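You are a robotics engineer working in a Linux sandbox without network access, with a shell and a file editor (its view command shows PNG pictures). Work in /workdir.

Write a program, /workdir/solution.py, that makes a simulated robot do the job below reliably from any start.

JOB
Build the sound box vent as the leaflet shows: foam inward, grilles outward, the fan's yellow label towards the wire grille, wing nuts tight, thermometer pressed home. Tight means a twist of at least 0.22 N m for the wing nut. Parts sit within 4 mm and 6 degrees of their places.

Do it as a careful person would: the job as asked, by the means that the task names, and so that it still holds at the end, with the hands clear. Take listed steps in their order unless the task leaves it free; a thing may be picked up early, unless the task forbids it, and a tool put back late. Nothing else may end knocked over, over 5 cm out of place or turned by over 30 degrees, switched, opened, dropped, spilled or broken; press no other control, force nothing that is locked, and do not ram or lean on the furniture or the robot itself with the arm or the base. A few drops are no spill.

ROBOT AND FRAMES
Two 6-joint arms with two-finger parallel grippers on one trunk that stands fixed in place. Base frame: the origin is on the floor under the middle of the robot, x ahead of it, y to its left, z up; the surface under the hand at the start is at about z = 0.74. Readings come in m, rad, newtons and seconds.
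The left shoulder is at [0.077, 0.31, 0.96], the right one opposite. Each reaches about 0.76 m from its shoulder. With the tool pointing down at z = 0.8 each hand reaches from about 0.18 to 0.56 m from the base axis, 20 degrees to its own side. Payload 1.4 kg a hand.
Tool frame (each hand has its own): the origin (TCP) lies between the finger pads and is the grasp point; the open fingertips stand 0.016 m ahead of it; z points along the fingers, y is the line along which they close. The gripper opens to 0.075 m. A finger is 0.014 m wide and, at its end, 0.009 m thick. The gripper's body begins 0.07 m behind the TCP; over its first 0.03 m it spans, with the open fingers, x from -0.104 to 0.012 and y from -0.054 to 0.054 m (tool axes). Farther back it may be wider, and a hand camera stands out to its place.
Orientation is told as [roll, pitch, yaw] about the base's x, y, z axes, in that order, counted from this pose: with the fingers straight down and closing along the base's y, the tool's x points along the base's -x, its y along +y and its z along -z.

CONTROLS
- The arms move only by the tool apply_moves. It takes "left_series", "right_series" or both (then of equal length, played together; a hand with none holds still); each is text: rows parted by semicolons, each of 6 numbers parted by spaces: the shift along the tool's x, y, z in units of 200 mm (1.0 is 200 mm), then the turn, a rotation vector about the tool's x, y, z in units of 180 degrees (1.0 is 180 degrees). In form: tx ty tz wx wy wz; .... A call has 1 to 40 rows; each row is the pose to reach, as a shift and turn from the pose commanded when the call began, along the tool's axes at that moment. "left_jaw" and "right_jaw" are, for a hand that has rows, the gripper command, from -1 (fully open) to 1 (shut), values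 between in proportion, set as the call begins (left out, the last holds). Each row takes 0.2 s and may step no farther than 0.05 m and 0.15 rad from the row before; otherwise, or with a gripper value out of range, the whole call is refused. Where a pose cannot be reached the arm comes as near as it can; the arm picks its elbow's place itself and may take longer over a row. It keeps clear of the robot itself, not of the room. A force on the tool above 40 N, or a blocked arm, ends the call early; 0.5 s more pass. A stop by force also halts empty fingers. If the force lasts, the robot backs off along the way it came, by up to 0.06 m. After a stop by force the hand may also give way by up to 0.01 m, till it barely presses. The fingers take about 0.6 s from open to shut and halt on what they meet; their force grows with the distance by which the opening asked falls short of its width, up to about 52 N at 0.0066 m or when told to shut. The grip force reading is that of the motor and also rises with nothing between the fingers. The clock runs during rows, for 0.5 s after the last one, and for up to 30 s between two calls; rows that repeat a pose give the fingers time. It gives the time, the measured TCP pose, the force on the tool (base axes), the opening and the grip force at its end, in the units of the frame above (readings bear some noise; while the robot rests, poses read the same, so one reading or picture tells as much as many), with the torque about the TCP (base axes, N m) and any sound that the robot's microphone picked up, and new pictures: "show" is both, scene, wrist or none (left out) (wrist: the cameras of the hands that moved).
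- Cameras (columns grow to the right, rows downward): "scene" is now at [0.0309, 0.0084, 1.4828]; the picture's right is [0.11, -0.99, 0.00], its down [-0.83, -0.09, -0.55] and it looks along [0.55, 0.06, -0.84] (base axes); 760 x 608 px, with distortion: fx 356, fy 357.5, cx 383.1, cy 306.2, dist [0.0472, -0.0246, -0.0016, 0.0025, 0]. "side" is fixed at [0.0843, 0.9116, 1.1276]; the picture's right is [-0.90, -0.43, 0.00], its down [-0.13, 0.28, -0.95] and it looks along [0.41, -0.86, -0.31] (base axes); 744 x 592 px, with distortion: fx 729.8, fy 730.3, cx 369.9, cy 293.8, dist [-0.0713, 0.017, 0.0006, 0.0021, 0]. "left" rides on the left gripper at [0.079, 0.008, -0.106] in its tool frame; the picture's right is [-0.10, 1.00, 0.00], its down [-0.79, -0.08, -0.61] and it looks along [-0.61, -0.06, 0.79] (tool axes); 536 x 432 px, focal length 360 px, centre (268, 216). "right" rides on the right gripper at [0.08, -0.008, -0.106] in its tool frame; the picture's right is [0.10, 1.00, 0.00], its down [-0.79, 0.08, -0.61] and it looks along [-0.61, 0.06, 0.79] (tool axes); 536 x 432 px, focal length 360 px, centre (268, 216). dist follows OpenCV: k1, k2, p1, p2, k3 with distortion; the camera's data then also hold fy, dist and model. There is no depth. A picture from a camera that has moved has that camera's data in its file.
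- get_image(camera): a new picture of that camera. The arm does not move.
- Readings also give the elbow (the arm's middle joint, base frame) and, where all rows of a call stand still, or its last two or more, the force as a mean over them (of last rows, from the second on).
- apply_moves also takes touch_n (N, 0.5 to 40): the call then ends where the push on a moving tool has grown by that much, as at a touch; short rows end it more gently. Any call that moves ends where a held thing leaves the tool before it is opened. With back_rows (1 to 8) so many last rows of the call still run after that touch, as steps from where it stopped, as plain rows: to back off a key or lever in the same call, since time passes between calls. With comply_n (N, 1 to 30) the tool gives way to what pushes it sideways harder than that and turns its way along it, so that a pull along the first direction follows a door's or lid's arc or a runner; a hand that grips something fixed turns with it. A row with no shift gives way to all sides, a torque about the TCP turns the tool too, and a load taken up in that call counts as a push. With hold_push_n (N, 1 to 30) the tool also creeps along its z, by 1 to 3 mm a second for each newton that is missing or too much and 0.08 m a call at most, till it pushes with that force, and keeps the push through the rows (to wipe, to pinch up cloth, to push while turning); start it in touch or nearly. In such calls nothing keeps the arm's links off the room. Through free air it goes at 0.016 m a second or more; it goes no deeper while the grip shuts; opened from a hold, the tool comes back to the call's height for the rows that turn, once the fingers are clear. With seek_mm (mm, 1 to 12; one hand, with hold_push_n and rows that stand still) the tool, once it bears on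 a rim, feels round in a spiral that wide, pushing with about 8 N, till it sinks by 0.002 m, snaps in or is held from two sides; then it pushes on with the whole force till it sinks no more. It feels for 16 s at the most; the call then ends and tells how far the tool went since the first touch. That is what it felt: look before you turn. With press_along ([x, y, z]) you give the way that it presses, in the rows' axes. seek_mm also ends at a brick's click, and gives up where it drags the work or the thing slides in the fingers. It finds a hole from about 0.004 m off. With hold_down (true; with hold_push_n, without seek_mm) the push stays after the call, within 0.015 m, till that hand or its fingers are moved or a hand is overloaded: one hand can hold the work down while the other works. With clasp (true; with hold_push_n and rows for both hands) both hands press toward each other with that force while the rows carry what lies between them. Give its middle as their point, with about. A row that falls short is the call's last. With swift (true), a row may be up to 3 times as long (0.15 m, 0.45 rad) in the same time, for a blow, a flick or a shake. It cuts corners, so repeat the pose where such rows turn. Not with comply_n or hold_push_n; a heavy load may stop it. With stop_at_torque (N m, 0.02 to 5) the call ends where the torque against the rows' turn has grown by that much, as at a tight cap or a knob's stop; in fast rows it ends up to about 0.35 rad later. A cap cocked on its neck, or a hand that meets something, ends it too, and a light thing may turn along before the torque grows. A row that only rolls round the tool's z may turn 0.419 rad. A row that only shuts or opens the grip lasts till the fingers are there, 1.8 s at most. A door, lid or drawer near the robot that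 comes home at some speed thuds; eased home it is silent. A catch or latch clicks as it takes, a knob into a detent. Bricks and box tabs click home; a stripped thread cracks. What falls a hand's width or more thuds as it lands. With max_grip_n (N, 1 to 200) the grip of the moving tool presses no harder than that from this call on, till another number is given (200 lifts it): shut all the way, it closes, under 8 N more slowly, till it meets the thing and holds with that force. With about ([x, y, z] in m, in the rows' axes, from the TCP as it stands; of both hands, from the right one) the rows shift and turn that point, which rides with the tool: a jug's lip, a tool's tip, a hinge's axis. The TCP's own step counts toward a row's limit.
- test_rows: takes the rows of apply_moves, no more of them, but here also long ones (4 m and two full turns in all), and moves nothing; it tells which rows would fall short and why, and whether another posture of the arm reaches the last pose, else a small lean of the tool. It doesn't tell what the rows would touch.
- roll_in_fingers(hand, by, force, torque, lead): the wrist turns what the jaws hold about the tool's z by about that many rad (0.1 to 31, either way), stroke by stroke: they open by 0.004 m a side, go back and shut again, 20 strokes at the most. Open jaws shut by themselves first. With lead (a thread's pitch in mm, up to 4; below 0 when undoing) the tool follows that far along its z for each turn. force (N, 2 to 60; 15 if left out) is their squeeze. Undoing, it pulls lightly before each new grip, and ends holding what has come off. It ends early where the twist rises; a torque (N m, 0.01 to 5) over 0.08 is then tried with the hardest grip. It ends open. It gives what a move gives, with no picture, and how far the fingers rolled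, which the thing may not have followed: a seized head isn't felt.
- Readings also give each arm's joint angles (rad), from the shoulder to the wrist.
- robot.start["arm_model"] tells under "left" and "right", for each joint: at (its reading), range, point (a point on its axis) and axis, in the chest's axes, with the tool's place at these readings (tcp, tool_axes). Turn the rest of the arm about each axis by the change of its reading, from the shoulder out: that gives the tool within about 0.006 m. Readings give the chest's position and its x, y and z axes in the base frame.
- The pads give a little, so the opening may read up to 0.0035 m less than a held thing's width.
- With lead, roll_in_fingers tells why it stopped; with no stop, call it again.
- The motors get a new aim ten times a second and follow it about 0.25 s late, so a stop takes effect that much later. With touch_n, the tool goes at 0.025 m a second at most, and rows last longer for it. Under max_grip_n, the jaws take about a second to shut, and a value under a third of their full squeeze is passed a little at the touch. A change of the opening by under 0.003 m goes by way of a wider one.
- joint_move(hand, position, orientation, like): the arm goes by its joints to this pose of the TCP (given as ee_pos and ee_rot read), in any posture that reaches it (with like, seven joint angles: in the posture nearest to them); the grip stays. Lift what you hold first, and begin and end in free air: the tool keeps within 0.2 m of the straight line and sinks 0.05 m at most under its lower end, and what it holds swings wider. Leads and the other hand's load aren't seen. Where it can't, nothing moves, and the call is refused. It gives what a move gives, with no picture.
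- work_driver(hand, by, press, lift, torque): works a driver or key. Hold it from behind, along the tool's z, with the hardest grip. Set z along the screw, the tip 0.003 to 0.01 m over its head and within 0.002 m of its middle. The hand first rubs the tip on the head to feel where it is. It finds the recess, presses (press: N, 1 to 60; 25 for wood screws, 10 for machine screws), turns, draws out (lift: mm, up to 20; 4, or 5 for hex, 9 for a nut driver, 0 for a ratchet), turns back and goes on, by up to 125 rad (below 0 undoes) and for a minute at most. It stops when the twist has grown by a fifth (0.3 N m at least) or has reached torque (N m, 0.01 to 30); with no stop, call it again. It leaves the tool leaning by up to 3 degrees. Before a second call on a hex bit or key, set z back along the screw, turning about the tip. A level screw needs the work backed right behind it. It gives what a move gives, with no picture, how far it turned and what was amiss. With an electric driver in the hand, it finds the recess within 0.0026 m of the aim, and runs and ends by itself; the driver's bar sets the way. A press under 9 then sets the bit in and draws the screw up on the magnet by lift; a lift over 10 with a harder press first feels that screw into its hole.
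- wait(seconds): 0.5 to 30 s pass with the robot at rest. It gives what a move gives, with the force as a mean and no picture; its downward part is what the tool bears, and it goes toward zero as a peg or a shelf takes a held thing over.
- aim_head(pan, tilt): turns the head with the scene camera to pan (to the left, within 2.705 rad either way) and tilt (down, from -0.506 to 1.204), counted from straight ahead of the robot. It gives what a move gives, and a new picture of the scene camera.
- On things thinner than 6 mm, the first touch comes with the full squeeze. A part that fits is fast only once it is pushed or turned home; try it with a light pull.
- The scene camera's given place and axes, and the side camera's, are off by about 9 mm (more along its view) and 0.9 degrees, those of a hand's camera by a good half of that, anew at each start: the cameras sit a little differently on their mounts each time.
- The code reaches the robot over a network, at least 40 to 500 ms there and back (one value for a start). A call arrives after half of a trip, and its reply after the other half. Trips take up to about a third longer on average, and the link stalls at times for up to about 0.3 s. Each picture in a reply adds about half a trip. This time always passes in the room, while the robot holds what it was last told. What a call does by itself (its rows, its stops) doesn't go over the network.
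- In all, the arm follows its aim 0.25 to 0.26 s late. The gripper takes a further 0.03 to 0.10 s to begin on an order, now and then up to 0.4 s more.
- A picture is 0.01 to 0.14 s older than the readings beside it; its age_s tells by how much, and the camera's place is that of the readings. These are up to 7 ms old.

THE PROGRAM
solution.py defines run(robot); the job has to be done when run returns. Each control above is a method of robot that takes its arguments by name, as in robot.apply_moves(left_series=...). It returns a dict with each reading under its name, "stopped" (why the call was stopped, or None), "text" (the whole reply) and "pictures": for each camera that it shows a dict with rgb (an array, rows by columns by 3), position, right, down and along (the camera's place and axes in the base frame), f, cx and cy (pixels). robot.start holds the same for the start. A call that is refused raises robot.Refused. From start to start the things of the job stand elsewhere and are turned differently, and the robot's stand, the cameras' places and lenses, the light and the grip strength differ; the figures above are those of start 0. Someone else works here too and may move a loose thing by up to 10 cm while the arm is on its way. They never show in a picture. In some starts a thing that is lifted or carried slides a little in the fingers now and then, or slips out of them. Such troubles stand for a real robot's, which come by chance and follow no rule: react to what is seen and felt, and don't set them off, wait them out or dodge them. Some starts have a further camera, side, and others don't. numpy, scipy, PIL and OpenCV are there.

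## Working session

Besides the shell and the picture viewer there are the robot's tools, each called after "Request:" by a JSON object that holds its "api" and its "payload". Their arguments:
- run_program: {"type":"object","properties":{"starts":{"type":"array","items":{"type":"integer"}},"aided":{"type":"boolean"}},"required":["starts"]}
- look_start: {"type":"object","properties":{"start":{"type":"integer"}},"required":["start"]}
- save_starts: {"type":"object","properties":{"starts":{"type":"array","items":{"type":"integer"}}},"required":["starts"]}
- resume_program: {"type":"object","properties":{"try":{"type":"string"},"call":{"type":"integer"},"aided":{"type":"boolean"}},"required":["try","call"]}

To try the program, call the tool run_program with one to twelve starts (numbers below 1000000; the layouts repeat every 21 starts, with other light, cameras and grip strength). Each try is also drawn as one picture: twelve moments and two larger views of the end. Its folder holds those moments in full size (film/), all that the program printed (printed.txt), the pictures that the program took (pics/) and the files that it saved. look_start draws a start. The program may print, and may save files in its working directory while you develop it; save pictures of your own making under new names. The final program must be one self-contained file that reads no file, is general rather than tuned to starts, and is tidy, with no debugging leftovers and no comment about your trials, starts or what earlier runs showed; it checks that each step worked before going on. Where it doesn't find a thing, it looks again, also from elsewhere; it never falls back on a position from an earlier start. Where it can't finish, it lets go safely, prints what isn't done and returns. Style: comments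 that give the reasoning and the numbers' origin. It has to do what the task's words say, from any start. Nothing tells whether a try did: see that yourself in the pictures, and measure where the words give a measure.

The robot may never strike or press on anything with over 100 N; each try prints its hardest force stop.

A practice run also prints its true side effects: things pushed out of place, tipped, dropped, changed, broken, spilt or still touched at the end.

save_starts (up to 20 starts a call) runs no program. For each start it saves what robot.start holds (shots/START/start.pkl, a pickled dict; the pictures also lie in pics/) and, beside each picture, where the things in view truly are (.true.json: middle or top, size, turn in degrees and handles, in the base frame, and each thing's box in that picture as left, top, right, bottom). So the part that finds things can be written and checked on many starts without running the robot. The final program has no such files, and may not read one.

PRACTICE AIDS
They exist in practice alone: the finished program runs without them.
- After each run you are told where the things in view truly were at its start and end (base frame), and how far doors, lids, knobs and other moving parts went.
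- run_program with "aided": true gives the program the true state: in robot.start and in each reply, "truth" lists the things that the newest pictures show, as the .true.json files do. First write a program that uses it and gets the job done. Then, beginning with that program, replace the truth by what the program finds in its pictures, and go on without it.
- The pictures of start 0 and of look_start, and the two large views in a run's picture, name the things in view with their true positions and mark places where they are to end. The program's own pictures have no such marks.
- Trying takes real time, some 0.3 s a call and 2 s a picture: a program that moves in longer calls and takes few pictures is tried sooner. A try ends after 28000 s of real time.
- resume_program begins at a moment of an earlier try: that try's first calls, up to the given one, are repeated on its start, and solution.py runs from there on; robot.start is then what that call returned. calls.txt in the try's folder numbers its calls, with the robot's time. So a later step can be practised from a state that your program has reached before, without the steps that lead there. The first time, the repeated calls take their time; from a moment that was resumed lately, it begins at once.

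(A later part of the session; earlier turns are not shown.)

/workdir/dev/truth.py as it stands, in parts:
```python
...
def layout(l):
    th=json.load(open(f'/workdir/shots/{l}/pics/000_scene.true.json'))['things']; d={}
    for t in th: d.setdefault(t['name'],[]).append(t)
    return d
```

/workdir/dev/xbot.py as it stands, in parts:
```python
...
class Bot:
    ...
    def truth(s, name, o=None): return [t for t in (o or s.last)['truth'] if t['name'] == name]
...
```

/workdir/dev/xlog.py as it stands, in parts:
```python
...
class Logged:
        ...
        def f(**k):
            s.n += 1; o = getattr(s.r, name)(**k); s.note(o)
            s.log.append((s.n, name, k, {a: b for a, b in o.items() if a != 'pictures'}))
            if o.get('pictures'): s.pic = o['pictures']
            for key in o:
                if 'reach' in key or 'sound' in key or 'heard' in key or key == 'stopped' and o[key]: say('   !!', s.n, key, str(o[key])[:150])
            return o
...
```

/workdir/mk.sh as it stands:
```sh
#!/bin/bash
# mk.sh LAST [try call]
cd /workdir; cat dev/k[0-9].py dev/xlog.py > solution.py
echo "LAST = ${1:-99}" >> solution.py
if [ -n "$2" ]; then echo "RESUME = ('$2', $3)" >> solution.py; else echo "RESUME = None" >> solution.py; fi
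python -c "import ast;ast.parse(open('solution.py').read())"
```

```bash
cd /workdir; cat dev/k6.py dev/k7.py
```

```text
# ---------------------------------------------------------------------------------------------
# Looking, picking and putting.

# The middle of what a hand's camera sees below its fingertips, as a direction in the tool's axes.
GAZE = np.array([-0.41, 0, 0.91])
# How a thing may sit in the fingers, in the tool's axes: the pads fix all but a slide and a turn on them.
SLIDE = np.array([1 * MM, 0.15 * MM, 1 * MM, 0.3 * DEG, 1.5 * DEG, 0.3 * DEG])


def park_pose(hand):
    return tool_pose([0.25, 0.48 * SIDE[hand], 1.02], -0.1, 0.5 * SIDE[hand])


class Hands:
    def __init__(self, robot):
        self.rig = Rig(robot)
        self.room, self.world, self.arms = Room(self.rig), self.rig.world, self.rig.arms

    def other(self, arm):
        return next(a for a in self.arms.values() if a is not arm)

    def drive(self, arm, goal):
        arm.follow(arm.route(goal, self.room.obstacles([arm.held], self.other(arm))), jaw=arm.jaw)

    def park(self, arm):
        goal = ik(arm.name, park_pose(arm.name))[0]
        if np.abs(arm.q - goal).max() > 0.1:
            self.drive(arm, goal)

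    def travel(self, arm, T):
        self.park(self.other(arm))
        goal, room = arm.solve(T)
        if room < 0:
            raise Trouble("out of reach")
        self.drive(arm, goal)

    def view(self, arm, point, distance, along=-Z, variety=0.0):
        """Bring an empty hand's camera about that far from a point, looking as nearly as it can along a direction."""
        other, random, count = self.other(arm), self.world.random, 2000
        if not other.held:
            self.park(other)
        far = distance * random.uniform(0.7, 1.3, count)
        R = tool_pose(np.zeros(3), random.uniform(-45, 25, count) * DEG, random.uniform(-180, 180, count) * DEG)[:, :3, :3]
        eye = point - R @ GAZE * far[:, None]
        q, room = arm.solve(pose(eye - R @ arm.camera.read[:3, 3], R))
        cost = 2 * np.abs(far / distance - 1) - 2 * R @ GAZE @ unit(along) + 0.3 * np.linalg.norm((q - arm.q) * LEVER, axis=1)
        cost += 0.1 * np.abs(q[:, 5]) + variety * random.normal(size=count)
        ok = np.flatnonzero(room > 0.05)
        ok = ok[np.argsort(cost[ok])][:400]
        own = arm.links + arm.fingers + [arm.hand, arm.camera]
        for k in ok[clearance(arm.boxes(q[ok], OPENING), self.room.obstacles(arm=other)) > 0.03]:
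            if self.world.cast(eye[k], (point - eye[k])[None], own)[0][0] > 1 - 0.05 / far[k]:
                arm.jaw = OPENING
                return self.drive(arm, q[k])
        raise Trouble("no view")

    def glance(self, arm, without=None):
        """Take a picture with a hand's camera, and correct the belief by its fingers and the things at rest."""
        picture = self.rig.picture(arm.name)
        fingers = fit(self.world, picture, arm.fingers, 0.1, tries=12)
        T = arm.pose  # DEV
        things, saved = self.room.at_rest([without, arm.held, self.other(arm).held]), self.world.save()
        picture.share = fit(self.world, picture, things, 0.5, tries=150)
        if picture.share < 0.5:
            arm.hand.loosen(2 * PLAY)
            say("   loosened after", picture.share)
            picture.share = fit(self.world, picture, things, 0.45, tries=200)
            if picture.share < 0.45:
                self.world.restore(saved)
        say("   glance", arm.name, fingers, picture.share, gap(T, arm.pose)[:3] * 1e3, gap(T, arm.pose)[3:] / DEG)
        snap(self, picture)  # DEV
        return picture

    def confirm(self, picture, thing, node, sigma, level=False):
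        """Match one thing anew, allowing its node that much change, or else four times as much. True if it is there."""
        saved, before, results = self.world.save(), thing.pose, []
        for scale in (1, 4):
            node.loosen(scale * sigma, level)
            share = fit(self.world, picture, [thing], tries=32 * scale)
            _, seen, suited = likeness(picture, thing.shape, thing.pose[None], backdrop(self.world, picture, thing, thing.pose[None]))
            say("   confirm", thing.name, scale, share, seen[0], suited[0], gap(before, thing.pose)[:3] * 1e3, gap(before, thing.pose)[3:] / DEG)
            snap(self, picture, thing)  # DEV
            if share > 0.55 and suited[0] > 0.75:
                return True
            if share > 0.3 and suited[0] > 0.65:
                results.append((share + suited[0] - 0.02 * scale, self.world.save()))
            self.world.restore(saved)
        if results:
            self.world.restore(max(results, key=lambda result: result[0])[1])
        return bool(results)

    def sight(self, arm, thing):
        """Check that a thing is where it is believed to be."""
        picture = self.glance(arm, thing if thing.name not in ("floor", "lid") else None)
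        sigma = spread(1, 0.3, 0.5, 1) if thing.parent else spread(3, 0.3, 0.3, 3)
        if not self.confirm(picture, thing, thing, sigma, True):
            raise Trouble(f"the {thing.name} is not where it was")

    def sight_held(self, arm, eye=None):
        if not self.confirm(self.glance(eye or arm), arm.held, arm.grasp, SLIDE):
            raise Trouble(f"the {arm.held.name} does not show in the fingers")

    def roomiest(self, arm, thing, width, tool):
        """The opening that leaves the fingers most room, towards the thing and towards its neighbours."""
        if thing.name == "floor":
            return width + 0.009  # One finger goes into a slot.
        openings = np.minimum(width + np.array([0.01, 0.014, 0.019, 0.025]), OPENING)
        around = self.room.obstacles([thing])
        room = np.min([clearance(arm.boxes(arm.solve(up(np.full(4, h)) @ tool)[0], openings), around) for h in (0.008, 0.02)], 0)
        return openings[np.argmax(np.minimum(room + 0.004, (openings - width) / 2) - 0.01 * openings)]

    def take(self, arm, thing, grip, force=200):
        """Come down on a thing and close the fingers on it."""
        def aim(height):
            return up(height) @ thing.pose @ grip.pose

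        height = rise(thing, thing.pose, aim(0))[0]
        arm.jaw = self.roomiest(arm, thing, grip.width, aim(0))
        self.travel(arm, aim(height))
        before = thing.pose
        self.sight(arm, thing)
        if np.linalg.norm(gap(before, thing.pose)[:3]) > 0.006:
            arm.glide(aim(height))
            self.sight(arm, thing)
        arm.home_in(aim(height - 0.008), 0.002, tries=2)
        arm.glide(aim(0.002))
        arm.home_in(aim(0), 0.0015, tries=2)
        self.close(arm, thing, grip, force)

    def close(self, arm, thing, grip, force=200):
        d = gap(grip.pose, inv(thing.pose) @ arm.pose)
        arm.set_jaw(0, max_grip_n=force)
        say("   width", arm.width, grip.width, "grip off", d[:3] * 1e3, d[3:] / DEG)
        if not -0.004 < arm.width - grip.width < 0.003:
            raise Trouble(f"the fingers did not get the {thing.name}")
        # The pads square the thing up and centre it; its slide and turn on them stay as they were.
        self.touched(thing.parent)
        arm.grasp.put(arm.hand, np.eye(4), SLIDE)
        thing.put(arm.grasp, inv(grip.pose @ nudge(d * [1, 0, 1, 0, 1, 0])), np.zeros(6))
        arm.held, arm.held_width = thing, arm.width

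    def touched(self, thing):
        """The board under a thing that was handled may have shifted a little."""
        if thing and thing.line[-1].name in STANDS:
            thing.line[-1].loosen(spread(1, 0, 0, 0.3), True)

    def pick(self, arm, thing, grip):
        self.take(arm, thing, grip)
        arm.glide(up(hover(thing.shape, thing.pose, self.room.obstacles([thing]))) @ arm.pose)

    def let_go(self, arm, parent, sigma):
        thing = arm.held
        arm.relax()
        arm.set_jaw(self.roomiest(arm, thing, arm.width, arm.pose))
        thing.hang(parent, sigma)
        self.touched(parent)
        arm.held = None
        arm.glide(up(rise(thing, thing.pose, arm.pose)[0]) @ arm.pose)

    def lower(self, arm, seat, eye=None):
        """Carry the held thing over a seat and bring it home there; `eye` is the hand that watches."""
        thing = arm.held
        foot = thing.shape.corners[:, 2].min() * Z

        def move(height, within, tries, aside=0.0):
            aim = up(height) @ seat.pose @ pose(aside * Y) @ inv(thing.pose) @ arm.pose
            arm.home_in(aim, within, carry(inv(arm.pose) @ thing.pose, foot), tries)

        def press(height):
            arm.glide(up(height) @ seat.pose @ inv(thing.pose) @ arm.pose, 0.004, learn=False)
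            say("   down", gap(seat.pose, thing.pose)[:3] * 1e3, gap(seat.pose, thing.pose)[3:] / DEG, arm.force)

        def above():
            return (carry(thing.pose, foot) - carry(seat.pose, foot))[2]

        height = hover(thing.shape, seat.pose, self.room.obstacles([thing]))
        self.travel(arm, up(height) @ seat.pose @ pose(seat.aside * Y) @ inv(thing.pose) @ arm.pose)
        self.sight_held(arm)
        if eye:
            self.view(eye, carry(seat.pose, np.zeros(3)) + [0, 0.13 * SIDE[eye.name], 0], 0.27, [0, -SIDE[eye.name], -0.8])
            self.sight_held(arm, eye)
        for h in np.arange(height, seat.depth + 0.02, -0.025):
            move(h, 0.0015, 2, seat.aside)
            if above() > h + 0.008:
                raise Trouble(f"the {thing.name} is held up on its way down")
        if not seat.depth:
            move(0.007, 0.002, 2)
            return press(-0.003)
        for _ in range(3):
            move(seat.depth + 0.008, 0.001, 2)
            self.sight_held(arm, eye)
            move(seat.depth + 0.005, 0.0007, 3)
            press(seat.depth - 0.011)
            rim = above()
            if rim > seat.depth - 0.0055:
                arm.seek()
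                say("   sought", gap(seat.pose, thing.pose)[:3] * 1e3, gap(seat.pose, thing.pose)[3:] / DEG, arm.force)
            if above() < max(rim - 0.0015, seat.depth - 0.0055):
                press(-0.003)
                if above() < 0.0035:
                    return
            arm.relax()
            arm.glide(up(seat.depth + 0.008 - above()) @ arm.pose, learn=False)
        raise Trouble(f"the {thing.name} does not go home")

    def put(self, arm, seat):
        thing = arm.held
        self.lower(arm, seat, self.other(arm) if thing.name == "lid" else None)
        self.let_go(arm, seat.parent, SEATED)
        if seat.depth:
            thing.put(seat.parent, seat.T, spread(1, 2, 1, 1))
        else:
            thing.put(seat.parent, pose([*thing.T[:2, 3], seat.T[2, 3]], seat.T[:3, :3]), np.zeros(6))
            thing.loosen(spread(2, 0.3, 0.3, 4), True)
        self.sight(arm, thing)
        say("   lies", gap(seat.pose, thing.pose)[:3] * 1e3, gap(seat.pose, thing.pose)[3:] / DEG)
        tell(self, thing)  # DEV
        if seat.depth:
            thing.put(seat.parent, seat.T, SEATED)

    def hand_over(self, giver, taker, grip, air):
        thing = giver.held
        self.travel(giver, air @ inv(thing.pose) @ giver.pose)
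        self.sight_held(giver)
        taker.jaw = opening_for(grip.width)
        self.drive(taker, taker.solve(thing.pose @ grip.pose @ up(-0.06))[0])
        for back in (0.03, 0.015):
            picture = self.glance(taker)
            share = fit(self.world, picture, giver.fingers + [thing], 0.3, tries=150)
            say("   met", share)
            snap(self, picture, thing)  # DEV
            if share < 0.3:
                raise Trouble("the hands do not find each other")
            taker.home_in(thing.pose @ grip.pose @ up(-back), 0.002, tries=2)
        taker.home_in(thing.pose @ grip.pose, 0.0012, tries=3)
        self.close(taker, thing, grip)
        giver.held = None
        giver.set_jaw(opening_for(giver.width))
        giver.glide(giver.pose @ up(-0.05))

    def overview(self):
        for arm in self.arms.values():
            self.park(arm)
        return self.rig.picture("scene")

    def locate(self, thing):
        """Find a thing anew from close by. Where it is not near its last place, the head looks for it all over the table."""
        for attempt in range(5):
            if attempt in (2, 4):
                self.room.find(self.overview(), thing)
            arm = self.arms["left" if middle(thing)[1] > 0 else "right"]
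            # A standing panel is seen aslant, so that its face shows.
            face = thing.pose[:3, 1] * (thing.name in SEATS and thing.pose[2, 2] > 0.9)
            along = face * np.sign(face @ (middle(thing) - arm_root(arm.name))) - Z
            self.view(arm, middle(thing), min(0.19 + thing.shape.radius, 0.32) + 0.05 * (attempt == 1), along, 0.1 * attempt)
            picture, saved = self.glance(arm, thing), self.world.save()
            merit = self.room.find(picture, thing, middle(thing))
            snap(self, picture, thing)  # DEV
            if merit < 1.3:
                self.world.restore(saved)
            elif picture.inside(picture.project(middle(thing)), 30) and (
                    thing.name != "fan" or abs(unit(middle(thing) - picture.camera.pose[:3, 3]) @ thing.pose[:3, 1]) > 0.3):
                tell(self, thing)  # DEV
                return
        raise Trouble(f"the {thing.name} cannot be found")

    def recover(self):
        """After trouble: open a hand that has lost its load, and lift both hands clear. Returns the hand that still holds."""
        for arm in self.arms.values():
            if arm.held and arm.width < arm.held_width - 0.004:
                arm.held.put(None, pose([*middle(arm.held)[:2], TABLE_Z + 0.03], turn(2, yaw_of(arm.held.pose))), np.zeros(6))
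                arm.held = None
            if not arm.held and arm.jaw == 0:
                arm.set_jaw(opening_for(max(arm.width, 0.02)))
            q, room = arm.solve(up(np.linspace(0.008, 0.04, 5)) @ arm.pose)
            if arm.pose[2, 3] < 0.93 and room[0] > 0:
                arm.follow(list(q[room > 0]), learn=False)
        return next((arm for arm in self.arms.values() if arm.held), None)

    def bring(self, thing, goals, rests, finish=None):
        """Bring a thing to one of the goals, whatever regrips, searches and new tries that takes."""
        holder, unsure = None, thing.parent is None
        for _ in range(10):
            try:
                if unsure and not holder:
                    self.locate(thing)
                planner = Planner(self.room, thing, holder)
                leg = planner.leg(goals) or planner.leg(goals, rests(thing))
                if leg:
                    arm, grip, seat = leg
                    if not holder:
                        self.pick(arm, thing, grip)
                    if seat in goals:
                        (finish or self.put)(arm, seat)
                        return seat
                    self.put(arm, seat)
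                    holder, unsure = None, not seat.depth
                    continue
                meeting = planner.meeting(goals)
                if not meeting:
                    raise Trouble("no way to bring the " + thing.name)
                giver, grip, taker, other_grip, air = meeting
                if not holder:
                    self.pick(giver, thing, grip)
                self.hand_over(giver, taker, other_grip, air)
                holder = taker
            except Trouble as trouble:
                say("  TROUBLE", trouble, self.rig.robot.n)
                holder, unsure = self.recover(), True
        raise Trouble(f"the {thing.name} could not be put in its place")

    def drag(self, thing, x, ys, force=200):
        """Slide a board towards the robot, to the nearest free place from x on, and square it to the base."""
        start, around = thing.pose, self.room.obstacles([thing])
        around = around[0][1:], around[1][1:]
        spare = min(0.008, clearance(boxes([(start[None], thing.shape)]), around)[0] - 0.001)
        goals = []
        for x, y in itertools.product(np.arange(x, start[0, 3] - 0.01, 0.01), ys):
            T = flat_pose(x, y, start[2, 3], math.copysign(math.pi / 2, yaw_of(start)))
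            way = start @ nudge(np.linspace(0, 1, 12)[:, None] * gap(start, T))
            if clearance(boxes([(way, thing.shape)]), around).min() > spare:
                goals.append(Seat(self.room.table, inv(self.room.table.pose) @ T, cost=40 * x + 10 * abs(y - ys[0])))
        say("  plan drag", start[:2, 3] * 1e3, spare, len(goals), [goal.pose[:2, 3] * 1e3 for goal in goals[:2]])
        leg = goals and Planner(self.room, thing, dragging=True).leg(goals)
        if not leg:
            raise Trouble(f"the {thing.name} cannot be drawn nearer")
        arm, grip, goal = leg
        self.take(arm, thing, grip, force)
        for _ in range(2):
            arm.glide(goal.pose @ inv(thing.pose) @ arm.pose, learn=False)
        self.let_go(arm, None, np.zeros(6))
        thing.put(None, flat_pose(*thing.pose[:2, 3], start[2, 3], yaw_of(thing.pose)), spread(3, 0.3, 0.05, 2))
        self.view(arm, thing.pose[:3, 3], 0.3)
        self.sight(arm, thing)
        tell(self, thing)  # DEV


class Job(Hands):
    def survey(self):
        for name, arm in self.arms.items():
            raised = up(max(0, 0.97 - arm.pose[2, 3])) @ arm.pose
            arm.follow([ik(name, raised)[0], ik(name, park_pose(name))[0]], jaw=OPENING)
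        self.rig.call("aim_head", pan=0.0, tilt=0.95)
        self.room.survey(self.rig.picture("scene"))
        self.floor, self.lid = self.room.things["floor"][0], self.room.things["lid"][0]

    def calibrate(self):
        for name in ("right", "left"):
            arm = self.arms[name]
            for point, far in ((self.floor.pose[:3, 3], 0.34), (self.room.things["tray" if name == "right" else "rack"][0].pose[:3, 3], 0.3)):
                self.view(arm, point, far)
                self.glance(arm)

    def draw_near(self):
        x, y = self.floor.pose[:2, 3]
        if x > 0.39:
            self.drag(self.floor, 0.37, [y, y - 0.01, y + 0.01])

    def seats(self, kind, k, both=False):
        x, y, yaw = SEATS[kind][k]
        return [Seat(self.floor, place(x, y, yaw + a), TAB * MM, -0.003 * (kind == "wall")) for a in ((0, 180) if both else (0,))]

    def rests(self, thing):
        """Free places where a thing can be put down to be gripped anew: slots first, since a panel stands safe there."""
        room, kind, yaws = self.room, thing.name, np.arange(0, 360, 30)
        rack, slots = room.things["rack"][0], []
        if kind == "wall":
            slots = [(self.floor, x, y) for x, y, _ in SEATS["wall"]]
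        elif kind in SEATS and kind != "fan":
            slots = [(rack, x, y) for x, y, _ in RACK_BAFFLES + RACKED["filter"] + RACKED["louvre"] + RACKED["grille"]]
            slots += [(self.floor, x, y) for x in (-30, 0, 30) for y in (-56, 56)]
        seats = [Seat(board, place(x, y, yaw), TAB * MM) for board, x, y in slots for yaw in (0, 180)]
        if kind in ("buffer", "nut"):
            seats += [Seat(self.lid, place(x, y, yaw, LID)) for x in (-70, 0, 70) for y in (-55, 55) for yaw in yaws[::12 if kind == "buffer" else 1]]
        elif kind != "lid":
            way = attitudes(kind, 0)[-1 if kind == "thermometer" else 0]
            spots = room.on_table(patch(np.array([0.42, 0]), 0.6, 0.07), 0.06)
            for board, at in ((room.table, spots[spots[:, 0] < 0.55]), (rack, [(x, 0.086) for x in (-0.08, 0, 0.08)])):
                seats += [Seat(board, T, cost=1.5) for T in sweep([way], at, yaws * DEG)]
        # The thing must fit there, with 25 mm to spare where it stands free.
        poses = np.array([up(seat.depth + (0.002 if seat.depth else 0.025)) @ seat.pose for seat in seats]).reshape(-1, 4, 4)
        spares = clearance(boxes([(poses, thing.shape)]), room.obstacles([thing]))
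        return [seat for seat, spare in zip(seats, spares) if spare > (0.0015 if seat.depth else 0.024)]

    def panel(self, kind, k):
        self.bring(self.room.things[kind][k], self.seats(kind, k, kind in ("baffle", "filter")), self.rests)

    def wall(self, k):
        near = min(self.seats("wall", 0) + self.seats("wall", 1), key=lambda seat: seat.pose[0, 3] * (1 - 2 * k))
        self.bring(self.room.things["wall"][k], [near], self.rests)

    def close_lid(self):
        self.locate(self.lid)
        seat = Seat(self.floor, place(0, 0, 0, TALL), (STUD_TOP - TALL) * MM)
        for _ in range(3):
            if Planner(self.room, self.lid).leg([seat]):
                break
            y = self.lid.pose[1, 3]
            self.drag(self.lid, 0.5, [y + math.copysign(d, y) for d in (0.04, 0.02, 0, -0.02)], 6)
        self.bring(self.lid, [seat], self.rests)

    def studs(self, kind, height, twist=0.0):
        """Seats on each stud that has no such part yet, with the part's foot that high above the floor."""
        taken = [middle(thing) for thing in self.room.things[kind] if thing.parent is self.floor]
        return [Seat(self.floor, place(x, y, yaw, height), (STUD_TOP - height) * MM, twist=twist) for x, y in STUDS for yaw in range(0, 360, 20 if twist else 360)
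                if all(np.linalg.norm(carry(self.floor.pose, np.array([x, y, height]) * MM) - p) > 0.05 for p in taken)]

    def buffer(self, k):
        self.bring(self.room.things["buffer"][k], self.studs("buffer", TALL + LID), self.rests)

    def nut(self, k):
        self.bring(self.room.things["nut"][k], self.studs("nut", STUD_TOP - 4, -math.pi), self.rests)

    def thermometer(self):
        thing = self.room.things["thermometer"][0]
        self.bring(thing, [Seat(self.lid, place(*PROBE_HOLE, yaw, LID + 4), 0.026) for yaw in range(0, 360, 30)], self.rests)

    def steps(self):
        P = functools.partial
        return [self.survey, self.calibrate, self.draw_near] + [P(self.panel, "baffle", k) for k in (2, 1, 0)] + [
            P(self.panel, "fan", 0), P(self.panel, "filter", 0), P(self.panel, "louvre", 0), P(self.panel, "grille", 0),
            P(self.wall, 0), P(self.wall, 1), self.close_lid] + [
            P(self.buffer, k) for k in range(4)] + [P(self.nut, k) for k in range(4)] + [self.thermometer]
```

```bash
cd /workdir; cat dev/xlog.py dev/lib.py dev/mock.py dev/see.py dev/truth.py; ls runs shots | head -80
```

```text
# ---- development only ----
import pickle, time, traceback, io, zlib, types, os
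np.set_printoptions(suppress=True, linewidth=250, precision=2)
def _f(x):
    if isinstance(x, (float, np.floating)): return '%.4g' % x if abs(x) < .1 else '%.2f' % x
    if isinstance(x, np.ndarray): return '[' + ' '.join('%.1f' % v for v in x.ravel()) + ']'
    if isinstance(x, (tuple, list)): return '(' + ' '.join(map(_f, x)) + ')'
    return str(x)
def say(*a):
    with open('out.txt', 'a') as f: print(*map(_f, a), file=f)
class Logged:
    def __init__(s, robot, n=0):
        s.r = robot; s.start = robot.start; s.Refused = robot.Refused; s.n = n; s.truth = {}; s.log = []; s.note(robot.start)
    def note(s, o):
        if 'truth' in o and o.get('pictures'): s.truth = o['truth']
    def __getattr__(s, name):
        def f(**k):
            s.n += 1; o = getattr(s.r, name)(**k); s.note(o)
            s.log.append((s.n, name, k, {a: b for a, b in o.items() if a != 'pictures'}))
            if o.get('pictures'): s.pic = o['pictures']
            for key in o:
                if 'reach' in key or 'sound' in key or 'heard' in key or key == 'stopped' and o[key]: say('   !!', s.n, key, str(o[key])[:150])
            return o
        return f
_known = lambda: {**{'shape ' + k: v for k, v in SHAPES.items()}, **{k: v for k, v in globals().items() if isinstance(v, type) and v.__module__ == Rig.__module__}}
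def dumps(job):
    ids = {id(v): k for k, v in _known().items()}; ids[id(job.rig.robot)] = 'robot'
    class P(pickle.Pickler):
        def persistent_id(s, o): return ids.get(id(o))
    b = io.BytesIO(); P(b).dump(job); return zlib.compress(b.getvalue(), 1)
def loads(b, robot=None):
    known = _known(); known['robot'] = robot or 'robot'
    class U(pickle.Unpickler):
        def persistent_load(s, k): return known[k]
    return U(io.BytesIO(zlib.decompress(b))).load()
def snap(job, picture, thing=None):
    R = job.rig.robot; cam = [k for k, a in job.arms.items() if a.camera is picture.camera] or ['scene']
    open('snap_%03d.pkl' % R.n, 'wb').write(pickle.dumps((cam[0], {k: cv2.imencode('.png', v)[1] if k == 'rgb' else v for k, v in R.pic[cam[0]].items()}, dumps(job))))
    say('      @%d' % R.n) if thing is None else None
NAMES = dict(floor='vent floor', lid='vent lid', baffle='foam baffle', fan='cooling fan', filter='blue dust filter', louvre='louvre panel', grille='wire grille panel', wall='side wall', buffer='rubber buffer', nut='wing nut', thermometer='thermometer')
def tell(job, thing):
    tr = [t for t in job.rig.robot.truth if NAMES[thing.name] in t['name']]
    if tr:
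        c = carry(thing.pose, thing.shape.centre); t = min(tr, key=lambda t: np.linalg.norm(t['centre'] - c))
        say('   truth', thing.name, np.array(t['centre']) * 1e3, t['yaw'], t['tilt'], 'belief off', (c - t['centre']) * 1e3)
def run(robot):
    first = 0
    if RESUME:
        R = Logged(robot, RESUME[1]); first, b = pickle.load(open('/workdir/runs/%s/state_%03d.pkl' % RESUME, 'rb')); job = loads(b, R)
        for a in job.arms.values(): a.update(robot.start) if 'left_ee_pos' in robot.start else 0; a.hand.loosen(PLAY); a.resync()
        job.floor.loosen(spread(3, 0, 0, 1))
    else:
        R = Logged(robot); job = Job(R)
    try:
        for k, step in list(enumerate(job.steps()))[first:LAST]:
            open('state_%03d.pkl' % R.n, 'wb').write(pickle.dumps((k, dumps(job))))
            say('== step', k, getattr(step, 'args', ''), 'call', R.n, 'cpu', time.process_time())
            step()
        open('state_%03d.pkl' % R.n, 'wb').write(pickle.dumps((LAST, dumps(job)))); say('== end call', R.n)
    except Exception:
        say(traceback.format_exc())
    finally:
        pickle.dump(R.log, open('log.pkl', 'wb'))
# loads the pieces into one namespace, plus drawing helpers
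import os,pickle,json,glob,sys
for _k in sorted(glob.glob('/workdir/dev/k[0-9].py')): exec(compile(open(_k).read(),_k,'exec'))
np.set_printoptions(suppress=True,linewidth=170,precision=3)
def cam_pose(p): 
    R=np.stack([p['right'],p['down'],p['along']],1); u,_,v=np.linalg.svd(R); return pose(p['position'],u@v)
def read_pose(o,h): return pose(o[h+'_ee_pos'],Rotation.from_euler('xyz',o[h+'_ee_rot']).as_matrix()@DOWN)
def draw(world,pic,things,sc=2,rot=None,col=(0,255,255),im=None):
    if im is None: im=cv2.resize(np.clip(pic.rgb,0,255).astype(np.uint8)[...,::-1],None,fx=sc,fy=sc,interpolation=cv2.INTER_CUBIC)
    s=world.outline(pic,things,3)
    for p in s['pixel']:
        x,y=((p+.5)*sc-.5).round().astype(int); im[y,x]=col
        if sc>=2: im[y,min(x+1,im.shape[1]-1)]=col
    return im
def sheet(ims,cols,out):
    H=max(i.shape[0] for i in ims);W=max(i.shape[1] for i in ims); rows=(len(ims)+cols-1)//cols
    o=np.zeros((rows*H,min(cols,len(ims))*W,3),np.uint8)
    for k,i in enumerate(ims): o[k//cols*H:k//cols*H+i.shape[0],k%cols*W:k%cols*W+i.shape[1]]=i
    cv2.imwrite(out,o)
def flip(im): return im[::-1,::-1].copy()
def bundle(views,builders,par,free,rounds=3,prior=3.,first_tries=100,verbose=True):
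    """views: list of (world,pic,things); builders: {node name: f(par)->list of solids}"""
    free=list(free); par=dict(par); p0=np.array([par[k] for k in free],float)
    covs=[v[0].cov.copy() for v in views]; T0=[[n.T.copy() for n in v[0].nodes] for v in views]
    for it in range(rounds):
        shapes={k:Shape(*f(par)) for k,f in builders.items()}
        dC={}
        for k,f in builders.items():
            base=np.vstack([c for _,c in f(par)]); dC[k]=np.stack([(np.vstack([c for _,c in f({**par,p:par[p]+.01})])-base)*100*MM for p in free],-1)
        H=np.eye(len(free))/prior**2; g=-(np.array([par[k] for k in free])-p0)/prior**2; qs=[];rs=[]
        for (w,pic,things),cov,Ts in zip(views,covs,T0):
            for n in w.nodes:
                if n.name in shapes: n.shape=shapes[n.name]
            w.cov=cov.copy() if it==0 else cov*1.0
            q=fit(w,pic,things,tries=first_tries if it==0 else 1,spacing=5); qs.append(q)
            if q<=0: continue
            s=dict(w.last); s['pixel']=pic.project(s['X'])
            push=np.stack([((pic.project(s["X"]+1e-5*e)-s["pixel"])*s["across"]).sum(1) for e in np.eye(3)],1)*1e5
            Jp=np.zeros((len(push),len(free)))
            for num in np.unique(s['owner']):
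                n=w.nodes[num]
                if n.name not in shapes: continue
                m=s['owner']==num; X=carry(inv(n.pose),s['X'][m]); e=n.shape.edges; d=e[:,1]-e[:,0]
                t=np.clip(((X[:,None]-e[:,0])*d).sum(2)/(d*d).sum(1),0,1); k=np.linalg.norm(X[:,None]-e[:,0]-t[...,None]*d,axis=2).argmin(1); t=t[np.arange(len(X)),k]
                i=[np.linalg.norm(e[k,j][:,None]-n.shape.corners,axis=2).argmin(1) for j in(0,1)]
                dX=(1-t)[:,None,None]*dC[n.name][i[0]]+t[:,None,None]*dC[n.name][i[1]]
                Jp[m]=np.einsum('ij,ijk->ik',push[m]@n.pose[:3,:3],dX)
            val,vec=np.linalg.eigh(cov); Lc=vec[:,val>1e-14]*np.sqrt(val[val>1e-14])
            A=w.slopes(pic,s)@Lc; wt=np.exp(-.5*(s['off']/1.5)**2)*(s['found']>.05)*s['length']/20/.25
            r=s['off']; Haa=(A.T*wt)@A+np.eye(A.shape[1]); Hap=(A.T*wt)@Jp; K=np.linalg.solve(Haa,Hap)
            H+=(Jp.T*wt)@Jp-Hap.T@K; g+=(Jp.T*wt)@r-K.T@((A.T*wt)@r); rs.append(np.sqrt(wt@r**2/wt.sum()))
        d=np.linalg.solve(H,g)
        for k,v in zip(free,d): par[k]+=v
        if verbose: print('round',it,'q %.3f'%np.mean(qs),'rms %.3f'%np.mean(rs),'step %.2f'%np.abs(d).max())
    sd=np.sqrt(np.diag(np.linalg.inv(H)))
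    if verbose: print(', '.join('%s %.2f(%.2f)'%(k,par[k],e) for k,e in zip(free,sd)))
    return par
class Fake:
    def __init__(s,log): s.start=log[0][2]
def say(*a): print(*[round(float(x),2) if isinstance(x,(float,np.floating)) else np.round(x,2) if isinstance(x,tuple) else x for x in a])
_say=say
exec(open('/workdir/dev/xlog.py').read()); 
def say(*a): print(*map(_f,a))
def snap(*a): pass
def rundir(r): return glob.glob('/workdir/runs/%s*'%r)[0]
def load_snap(r,n):
    d=rundir(r); cam,data,b=pickle.load(open(f'{d}/snap_{n:03d}.pkl','rb')); job=loads(b)
    if 'rgb' in data: data['rgb']=cv2.imdecode(data['rgb'],1)
    else: data['rgb']=cv2.imread(sorted(glob.glob(f'{d}/pics/*.png'))[6+sorted(glob.glob(f'{d}/snap*')).index(f'{d}/snap_{n:03d}.pkl')])[...,::-1].copy()
    return job,Picture(data,job.arms[cam].camera if cam in job.arms else job.rig.head),job.arms.get(cam)
def load_state(r,n): return loads(pickle.load(open(f'{rundir(r)}/state_{n:03d}.pkl','rb'))[1])
# kinematic dry run of the whole job on true layouts: python mock.py verbose layouts...
exec(open('/workdir/dev/lib.py').read()); exec(open('/workdir/dev/truth.py').read())
V=int(sys.argv[1]); _s=say; L=[]
def say(*a):
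    if V>1 or 'TROUBLE' in a[0] or V and ('plan' in a[0] or 'meeting' in a[0]): _s(*a)
def tell(*a): pass
class R:
    n=0
    def __init__(s,l): s.start=pickle.load(open(f'/workdir/shots/{l}/start.pkl','rb'))
def setq(arm,q,w=None):
    arm.q=np.array(q); arm.command=arm.q.copy()
    if w is not None: arm.width=w
    for node,T in zip(arm.links+[arm.hand],arm_links(arm.name,arm.q)): node.read=T
    for node,side in zip(arm.fingers,(1,-1)): node.read=pose([0,side*arm.width/2,0])
def follow(arm,path,learn=True,jaw=None,**o):
    R.n+=1; R.rows+=len(path)+4
    if jaw: arm.jaw=jaw
    setq(arm,path[-1],jaw if jaw else None); return {'stopped':None}
Arm.follow=follow; Arm.relax=lambda a:0; Arm.seek=lambda a:0
def set_jaw(a,w,**o): a.jaw=w; setq(a,a.q,w or a.want); R.n+=1; R.rows+=6
Arm.set_jaw=set_jaw
_close=Hands.close
def close(s,arm,thing,grip,force=200): arm.want=grip.width; _close(s,arm,thing,grip,force); L.append(thing.name[:3]+arm.name[0].upper())
Hands.close=close
Hands.glance=lambda s,*a: None; Hands.confirm=lambda s,*a: True; Hands.overview=lambda s: None
_find=Room.find; Room.find=lambda s,*a: 3; fit=lambda *a,**k: 1
def locate(s,thing):
    arm=s.arms["left" if middle(thing)[1] > 0 else "right"]; s.view(arm,middle(thing),min(0.19 + thing.shape.radius, 0.32))
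Hands.locate=locate
def build(l):
    job=Job(R(l)); room=job.room; D=layout(l)
    pic=Picture(job.rig.robot.start['pictures']['scene'],job.rig.head); job.rig.head.read=camera_pose(job.rig.robot.start['pictures']['scene']); room.find_table(pic)
    for a in job.arms.values(): setq(a,ik(a.name,park_pose(a.name))[0]); a.camera.T=np.eye(4)
    def P(t,z): return flat_pose(*t['centre'][:2],z,t['yaw']*DEG)
    rack=room.add('rack',None,P(D['blue dust filter'][0],.758)); b=np.array([t['centre'] for t in D['rubber buffer']]); c=b.mean(0); d=b[b[:,1].argmax()]-b[b[:,1].argmin()]
    tray=room.add('tray',None,flat_pose(*c[:2],.778,math.atan2(d[1],d[0])-math.pi/2)@pose([.075,0,0]))
    for board,C in((rack,RACKED),(tray,ON_TRAY)):
        for n,pl in C.items():
            for at in pl: room.add(n,board,place(*at))
    job.floor=room.add('floor',None,P(D['vent floor'][0],.758)); job.lid=room.add('lid',None,P(D['vent lid'][0],.74))
    room.add('leaflet',None,flat_pose(job.lid.pose[0,3]+.115,job.lid.pose[1,3]+.07,.74,0)@pose(R=turn(1,LEAFLET_LEAN)))
    for n,k in(('fan','cooling fan'),('baffle','foam baffle')):
        for t in D[k]:
            T=P(t,0)@pose(R=turn(0,t['tilt']*DEG))@pose(R=turn(2,math.pi*(n=='fan'))); T[:3,3]=t['centre']-T[:3,:3]@SHAPES[n].centre; room.add(n,None,T)
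    rnd=np.random.default_rng(l); at=tray.pose@pose([[.17,.06,0],[0,-.17,0],[.21,0,0]][l%3])
    room.add('thermometer',None,flat_pose(*at[:2,3],0,rnd.uniform(0,7))@attitudes('thermometer')[[1,2,3,1,2][l%5]])
    return job
_meet=Planner.meeting
def meeting(s,goals):
    r=_meet(s,goals)
    if not r:
        for seat in [None]+goals[:2]:
            print('   why',s.thing.name,(seat.pose if seat else s.thing.pose)[:3,3],[[(int(np.isfinite(s.costs(a,seat,e)).sum())) for e in(0,1)] for a in s.arms])
        pickle.dump((s,goals),open('/workdir/tmp/why.pkl','wb')) if 0 else 0
        raise Stop("no way for the "+s.thing.name)
    return r
class Stop(Exception): pass
Planner.meeting=meeting
if __name__=='__main__':
  for l in map(int,sys.argv[2:]):
    job=build(l); L.clear(); R.n=R.rows=0; t=time.time(); bad=[]
    for k,step in list(enumerate(job.steps()))[1:]:
        try: step()
        except (Trouble,Stop) as e:
            bad.append((k,str(e)))
            for a in job.arms.values():
                if a.held: a.held.put(None,pose([0,0,-5]),np.zeros(6)); a.held=None
    print(l,' '.join(L),bad,'calls',R.n,'rows',R.rows,'cpu %.0f'%(time.time()-t),flush=True)
# see.py run scale cols n[:x0,y0,x1,y1] ...  overlays of snapshots
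exec(open('/workdir/dev/lib.py').read())
ims=[];sc=float(sys.argv[2])
for a in sys.argv[4:]:
    p=a.split(':'); r=sys.argv[1]
    if '/' in p[0]: r,p[0]=p[0].split('/')
    job,pic,arm=load_snap(r,int(p[0])); im=draw(job.world,pic,job.room.at_rest()+(arm.fingers if arm else []),sc)
    if arm: im=flip(im)
    if len(p)>1: x0,y0,x1,y1=[int(int(v)*sc) for v in p[1].split(',')]; im=im[y0:y1,x0:x1].copy()
    cv2.putText(im,p[0],(4,16),0,.6,(0,0,255),2); ims.append(im)
sheet(ims,int(sys.argv[3]),'/workdir/tmp/a.png')
import json
def layout(l):
    th=json.load(open(f'/workdir/shots/{l}/pics/000_scene.true.json'))['things']; d={}
    for t in th: d.setdefault(t['name'],[]).append(t)
    return d
runs:
003_start20
004_start0
005_start0
006_start13
006_start3
007_start4
008_start42
008_start43
008_start44
008_start45
008_start46
008_start47
008_start48
008_start49
008_start50
008_start51
008_start52
009_start47
010_start42
010_start47
011_start47
012_start47
013_start49
014_start45
014_start49

shots:
0
1
10
11
12
13
14
15
16
17
18
19
2
20
21
22
23
24
25
26
27
28
29
3
30
31
32
33
34
35
36
37
38
39
4
5
6
7
8
9
```

View /workdir/start0/pics/000_scene.png

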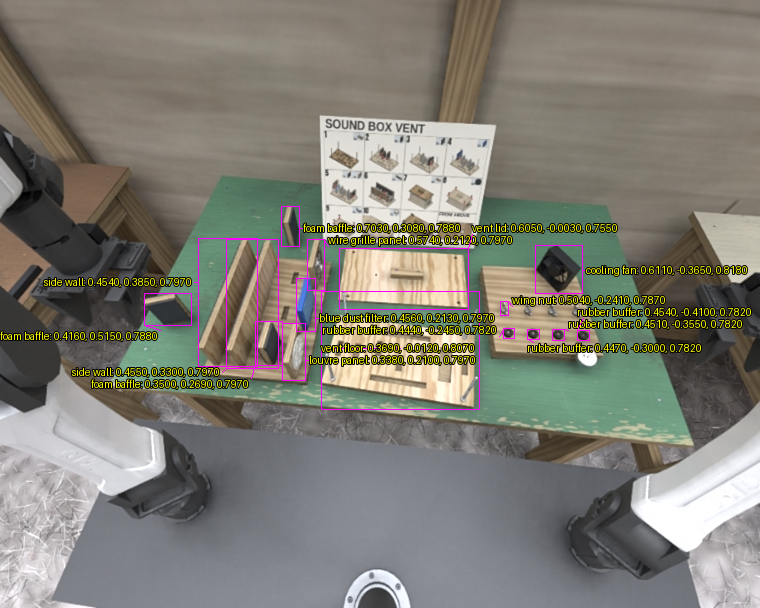

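```bash
cd /workdir; export OMP_NUM_THREADS=1 OPENBLAS_NUM_THREADS=1; (nohup python dev/mock.py 0 0 1 2 3 4 5 6 7 8 9 10 11 12 13 14 15 16 17 18 19 20 > tmp/mock_all.txt 2>&1 &) ; ./mk.sh 12; python - <<'E'
exec(open('/workdir/dev/truth.py').read())
for l in range(21):
    D=layout(l); f=lambda t:'(%.3f %.3f %.3f y%.0f t%.0f)'%(*t['centre'],t['yaw'],t['tilt'])
    print(l,'floor',f(D['vent floor'][0]),'lid',f(D['vent lid'][0]),'fan',f(D['cooling fan'][0]),'baf',*[f(t) for t in D['foam baffle']])
E
```

```text
0 floor (0.369 -0.012 0.807 y-93 t0) lid (0.605 -0.003 0.755 y92 t0) fan (0.611 -0.365 0.818 y33 t0) baf (0.350 0.269 0.797 y1 t0) (0.703 0.308 0.788 y3 t0) (0.416 0.515 0.788 y-68 t0)
1 floor (0.434 0.050 0.807 y-88 t0) lid (0.640 0.050 0.755 y-90 t0) fan (0.580 -0.194 0.818 y165 t0) baf (0.448 0.343 0.797 y-7 t0) (0.552 0.331 0.797 y-7 t0) (0.595 0.533 0.788 y147 t0)
2 floor (0.385 -0.100 0.807 y-90 t0) lid (0.585 -0.098 0.755 y-93 t0) fan (0.509 -0.355 0.818 y28 t0) baf (0.518 0.386 0.788 y-151 t0) (0.653 0.120 0.788 y93 t0) (0.322 0.086 0.788 y1 t0)
3 floor (0.385 0.100 0.807 y-90 t0) lid (0.590 0.100 0.755 y-90 t0) fan (0.439 -0.204 0.818 y-77 t0) baf (0.374 0.359 0.797 y0 t0) (0.479 0.359 0.797 y0 t0) (0.371 0.603 0.788 y18 t0)
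4 floor (0.471 0.109 0.807 y-86 t0) lid (0.671 0.107 0.755 y-89 t0) fan (0.592 -0.201 0.818 y-151 t0) baf (0.468 0.379 0.797 y1 t0) (0.572 0.603 0.788 y20 t0) (0.678 0.383 0.797 y1 t0)
5 floor (0.433 -0.010 0.807 y-86 t0) lid (0.661 0.007 0.755 y-87 t0) fan (0.523 -0.412 0.818 y86 t0) baf (0.378 0.477 0.788 y-40 t0) (0.568 0.272 0.797 y1 t0) (0.645 0.472 0.788 y84 t0)
6 floor (0.461 0.033 0.807 y-90 t0) lid (0.707 0.044 0.755 y-94 t0) fan (0.570 -0.203 0.818 y113 t0) baf (0.457 0.323 0.797 y-1 t0) (0.433 0.516 0.788 y-34 t0) (0.621 0.557 0.788 y16 t0)
7 floor (0.495 -0.028 0.807 y-90 t0) lid (0.698 -0.047 0.755 y-86 t0) fan (0.568 -0.386 0.818 y11 t0) baf (0.656 0.424 0.788 y8 t0) (0.435 0.438 0.788 y168 t0) (0.790 0.237 0.788 y150 t0)
8 floor (0.484 -0.036 0.807 y-90 t0) lid (0.699 -0.058 0.755 y-96 t0) fan (0.535 -0.297 0.818 y-91 t0) baf (0.373 0.241 0.788 y115 t0) (0.568 0.224 0.797 y1 t0) (0.783 0.193 0.788 y-102 t0)
9 floor (0.377 -0.087 0.807 y-81 t0) lid (0.590 -0.050 0.755 y-90 t0) fan (0.470 -0.463 0.818 y-116 t0) baf (0.344 0.268 0.797 y-1 t0) (0.675 0.266 0.750 y89 t90) (0.554 0.266 0.797 y-1 t0)
10 floor (0.408 0.112 0.807 y-92 t0) lid (0.660 0.121 0.755 y-90 t0) fan (0.547 -0.162 0.818 y10 t0) baf (0.405 0.382 0.797 y0 t0) (0.431 0.572 0.788 y-13 t0) (0.781 0.354 0.788 y19 t0)
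11 floor (0.443 0.062 0.807 y-92 t0) lid (0.636 0.105 0.755 y-89 t0) fan (0.368 -0.255 0.818 y-167 t0) baf (0.435 0.383 0.797 y-1 t0) (0.579 0.577 0.788 y48 t0) (0.645 0.378 0.797 y-1 t0)
12 floor (0.456 -0.028 0.807 y-90 t0) lid (0.691 -0.003 0.755 y-87 t0) fan (0.431 -0.265 0.752 y91 t90) baf (0.467 0.292 0.797 y2 t0) (0.572 0.295 0.797 y2 t0) (0.504 0.492 0.788 y-69 t0)
13 floor (0.374 -0.063 0.807 y-83 t0) lid (0.587 -0.055 0.755 y-92 t0) fan (0.548 -0.375 0.818 y-6 t0) baf (0.343 0.229 0.797 y0 t0) (0.448 0.230 0.797 y0 t0) (0.373 0.434 0.788 y-8 t0)
14 floor (0.354 -0.087 0.807 y-91 t0) lid (0.624 -0.060 0.755 y-90 t0) fan (0.493 -0.426 0.818 y-47 t0) baf (0.329 0.408 0.788 y-5 t0) (0.500 0.223 0.797 y-1 t0) (0.531 0.414 0.788 y-25 t0)
15 floor (0.376 -0.026 0.807 y-92 t0) lid (0.590 0.000 0.755 y-90 t0) fan (0.449 -0.264 0.818 y122 t0) baf (0.342 0.325 0.797 y2 t0) (0.686 0.307 0.788 y175 t0) (0.657 0.243 0.788 y91 t0)
16 floor (0.435 0.050 0.807 y-90 t0) lid (0.640 0.050 0.755 y-90 t0) fan (0.509 -0.180 0.818 y124 t0) baf (0.495 0.511 0.788 y-176 t0) (0.546 0.318 0.797 y3 t0) (0.612 0.525 0.788 y-131 t0)
17 floor (0.373 -0.006 0.807 y-92 t0) lid (0.590 0.000 0.755 y-90 t0) fan (0.488 -0.395 0.818 y143 t0) baf (0.355 0.282 0.797 y0 t0) (0.567 0.497 0.788 y87 t0) (0.446 0.186 0.788 y-6 t0)
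18 floor (0.480 -0.092 0.807 y-84 t0) lid (0.707 -0.105 0.755 y-91 t0) fan (0.616 -0.328 0.818 y-103 t0) baf (0.362 0.139 0.788 y-88 t0) (0.567 0.184 0.797 y-2 t0) (0.612 0.410 0.788 y-88 t0)
19 floor (0.461 0.094 0.807 y93 t0) lid (0.705 0.120 0.755 y-92 t0) fan (0.603 -0.208 0.818 y6 t0) baf (0.442 0.400 0.797 y1 t0) (0.521 0.605 0.788 y24 t0) (0.778 0.342 0.788 y64 t0)
20 floor (0.475 -0.088 0.807 y-93 t0) lid (0.692 -0.080 0.755 y-91 t0) fan (0.640 -0.372 0.818 y-101 t0) baf (0.458 0.219 0.797 y-2 t0) (0.484 0.437 0.788 y-96 t0) (0.724 0.413 0.788 y103 t0)
```

Request:
{"api": "run_program", "payload": {"starts": [42], "aided": true}}

```text
start 42: the program ran to its end; ended at 472 s after 161 calls; force stops 0; side effects: none; picture: runs/015_start42/film.png
truly, at the start (base frame, m): vent floor middle [0.369, -0.012, 0.807], turned -93.0 degrees; side wall middle [0.454, 0.385, 0.797], turned 1.0 degrees; side wall middle [0.455, 0.33, 0.797], turned 1.0 degrees; foam baffle middle [0.35, 0.269, 0.797], turned 1.0 degrees; foam baffle middle [0.703, 0.308, 0.788], turned 3.0 degrees; foam baffle middle [0.416, 0.515, 0.788], turned -68.0 degrees; louvre panel middle [0.338, 0.21, 0.797], turned 1.0 degrees; wire grille panel middle [0.574, 0.212, 0.797], turned 1.0 degrees; blue dust filter middle [0.456, 0.213, 0.797], turned 1.0 degrees; cooling fan middle [0.611, -0.365, 0.818], turned 33.0 degrees; vent lid middle [0.605, -0.003, 0.755], turned 92.0 degrees; rubber buffer middle [0.444, -0.245, 0.782], turned -86.0 degrees; rubber buffer middle [0.447, -0.3, 0.782], turned -86.0 degrees; rubber buffer middle [0.451, -0.355, 0.782], turned -86.0 degrees; rubber buffer middle [0.454, -0.41, 0.782], turned -86.0 degrees; wing nut middle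 [0.504, -0.241, 0.787], turned 4.0 degrees
truly, at the end (base frame, m): vent floor middle [0.369, -0.012, 0.807], turned -93.0 degrees; side wall middle [0.454, 0.385, 0.797], turned 1.0 degrees; side wall middle [0.455, 0.33, 0.797], turned 1.0 degrees; foam baffle middle [0.35, 0.269, 0.797], turned 1.0 degrees; foam baffle middle [0.703, 0.308, 0.788], turned 3.0 degrees; foam baffle middle [0.416, 0.515, 0.788], turned -68.0 degrees; louvre panel middle [0.338, 0.21, 0.797], turned 1.0 degrees; wire grille panel middle [0.574, 0.212, 0.797], turned 1.0 degrees; blue dust filter middle [0.456, 0.213, 0.797], turned 1.0 degrees; cooling fan middle [0.611, -0.365, 0.818], turned 33.0 degrees; vent lid middle [0.605, -0.003, 0.755], turned 92.0 degrees; rubber buffer middle [0.444, -0.245, 0.782], turned -86.0 degrees; rubber buffer middle [0.447, -0.3, 0.782], turned -86.0 degrees; rubber buffer middle [0.451, -0.355, 0.782], turned -86.0 degrees; rubber buffer middle [0.454, -0.41, 0.782], turned -86.0 degrees; wing nut middle [0.504, -0.241, 0.787], turned 4.0 degrees
```

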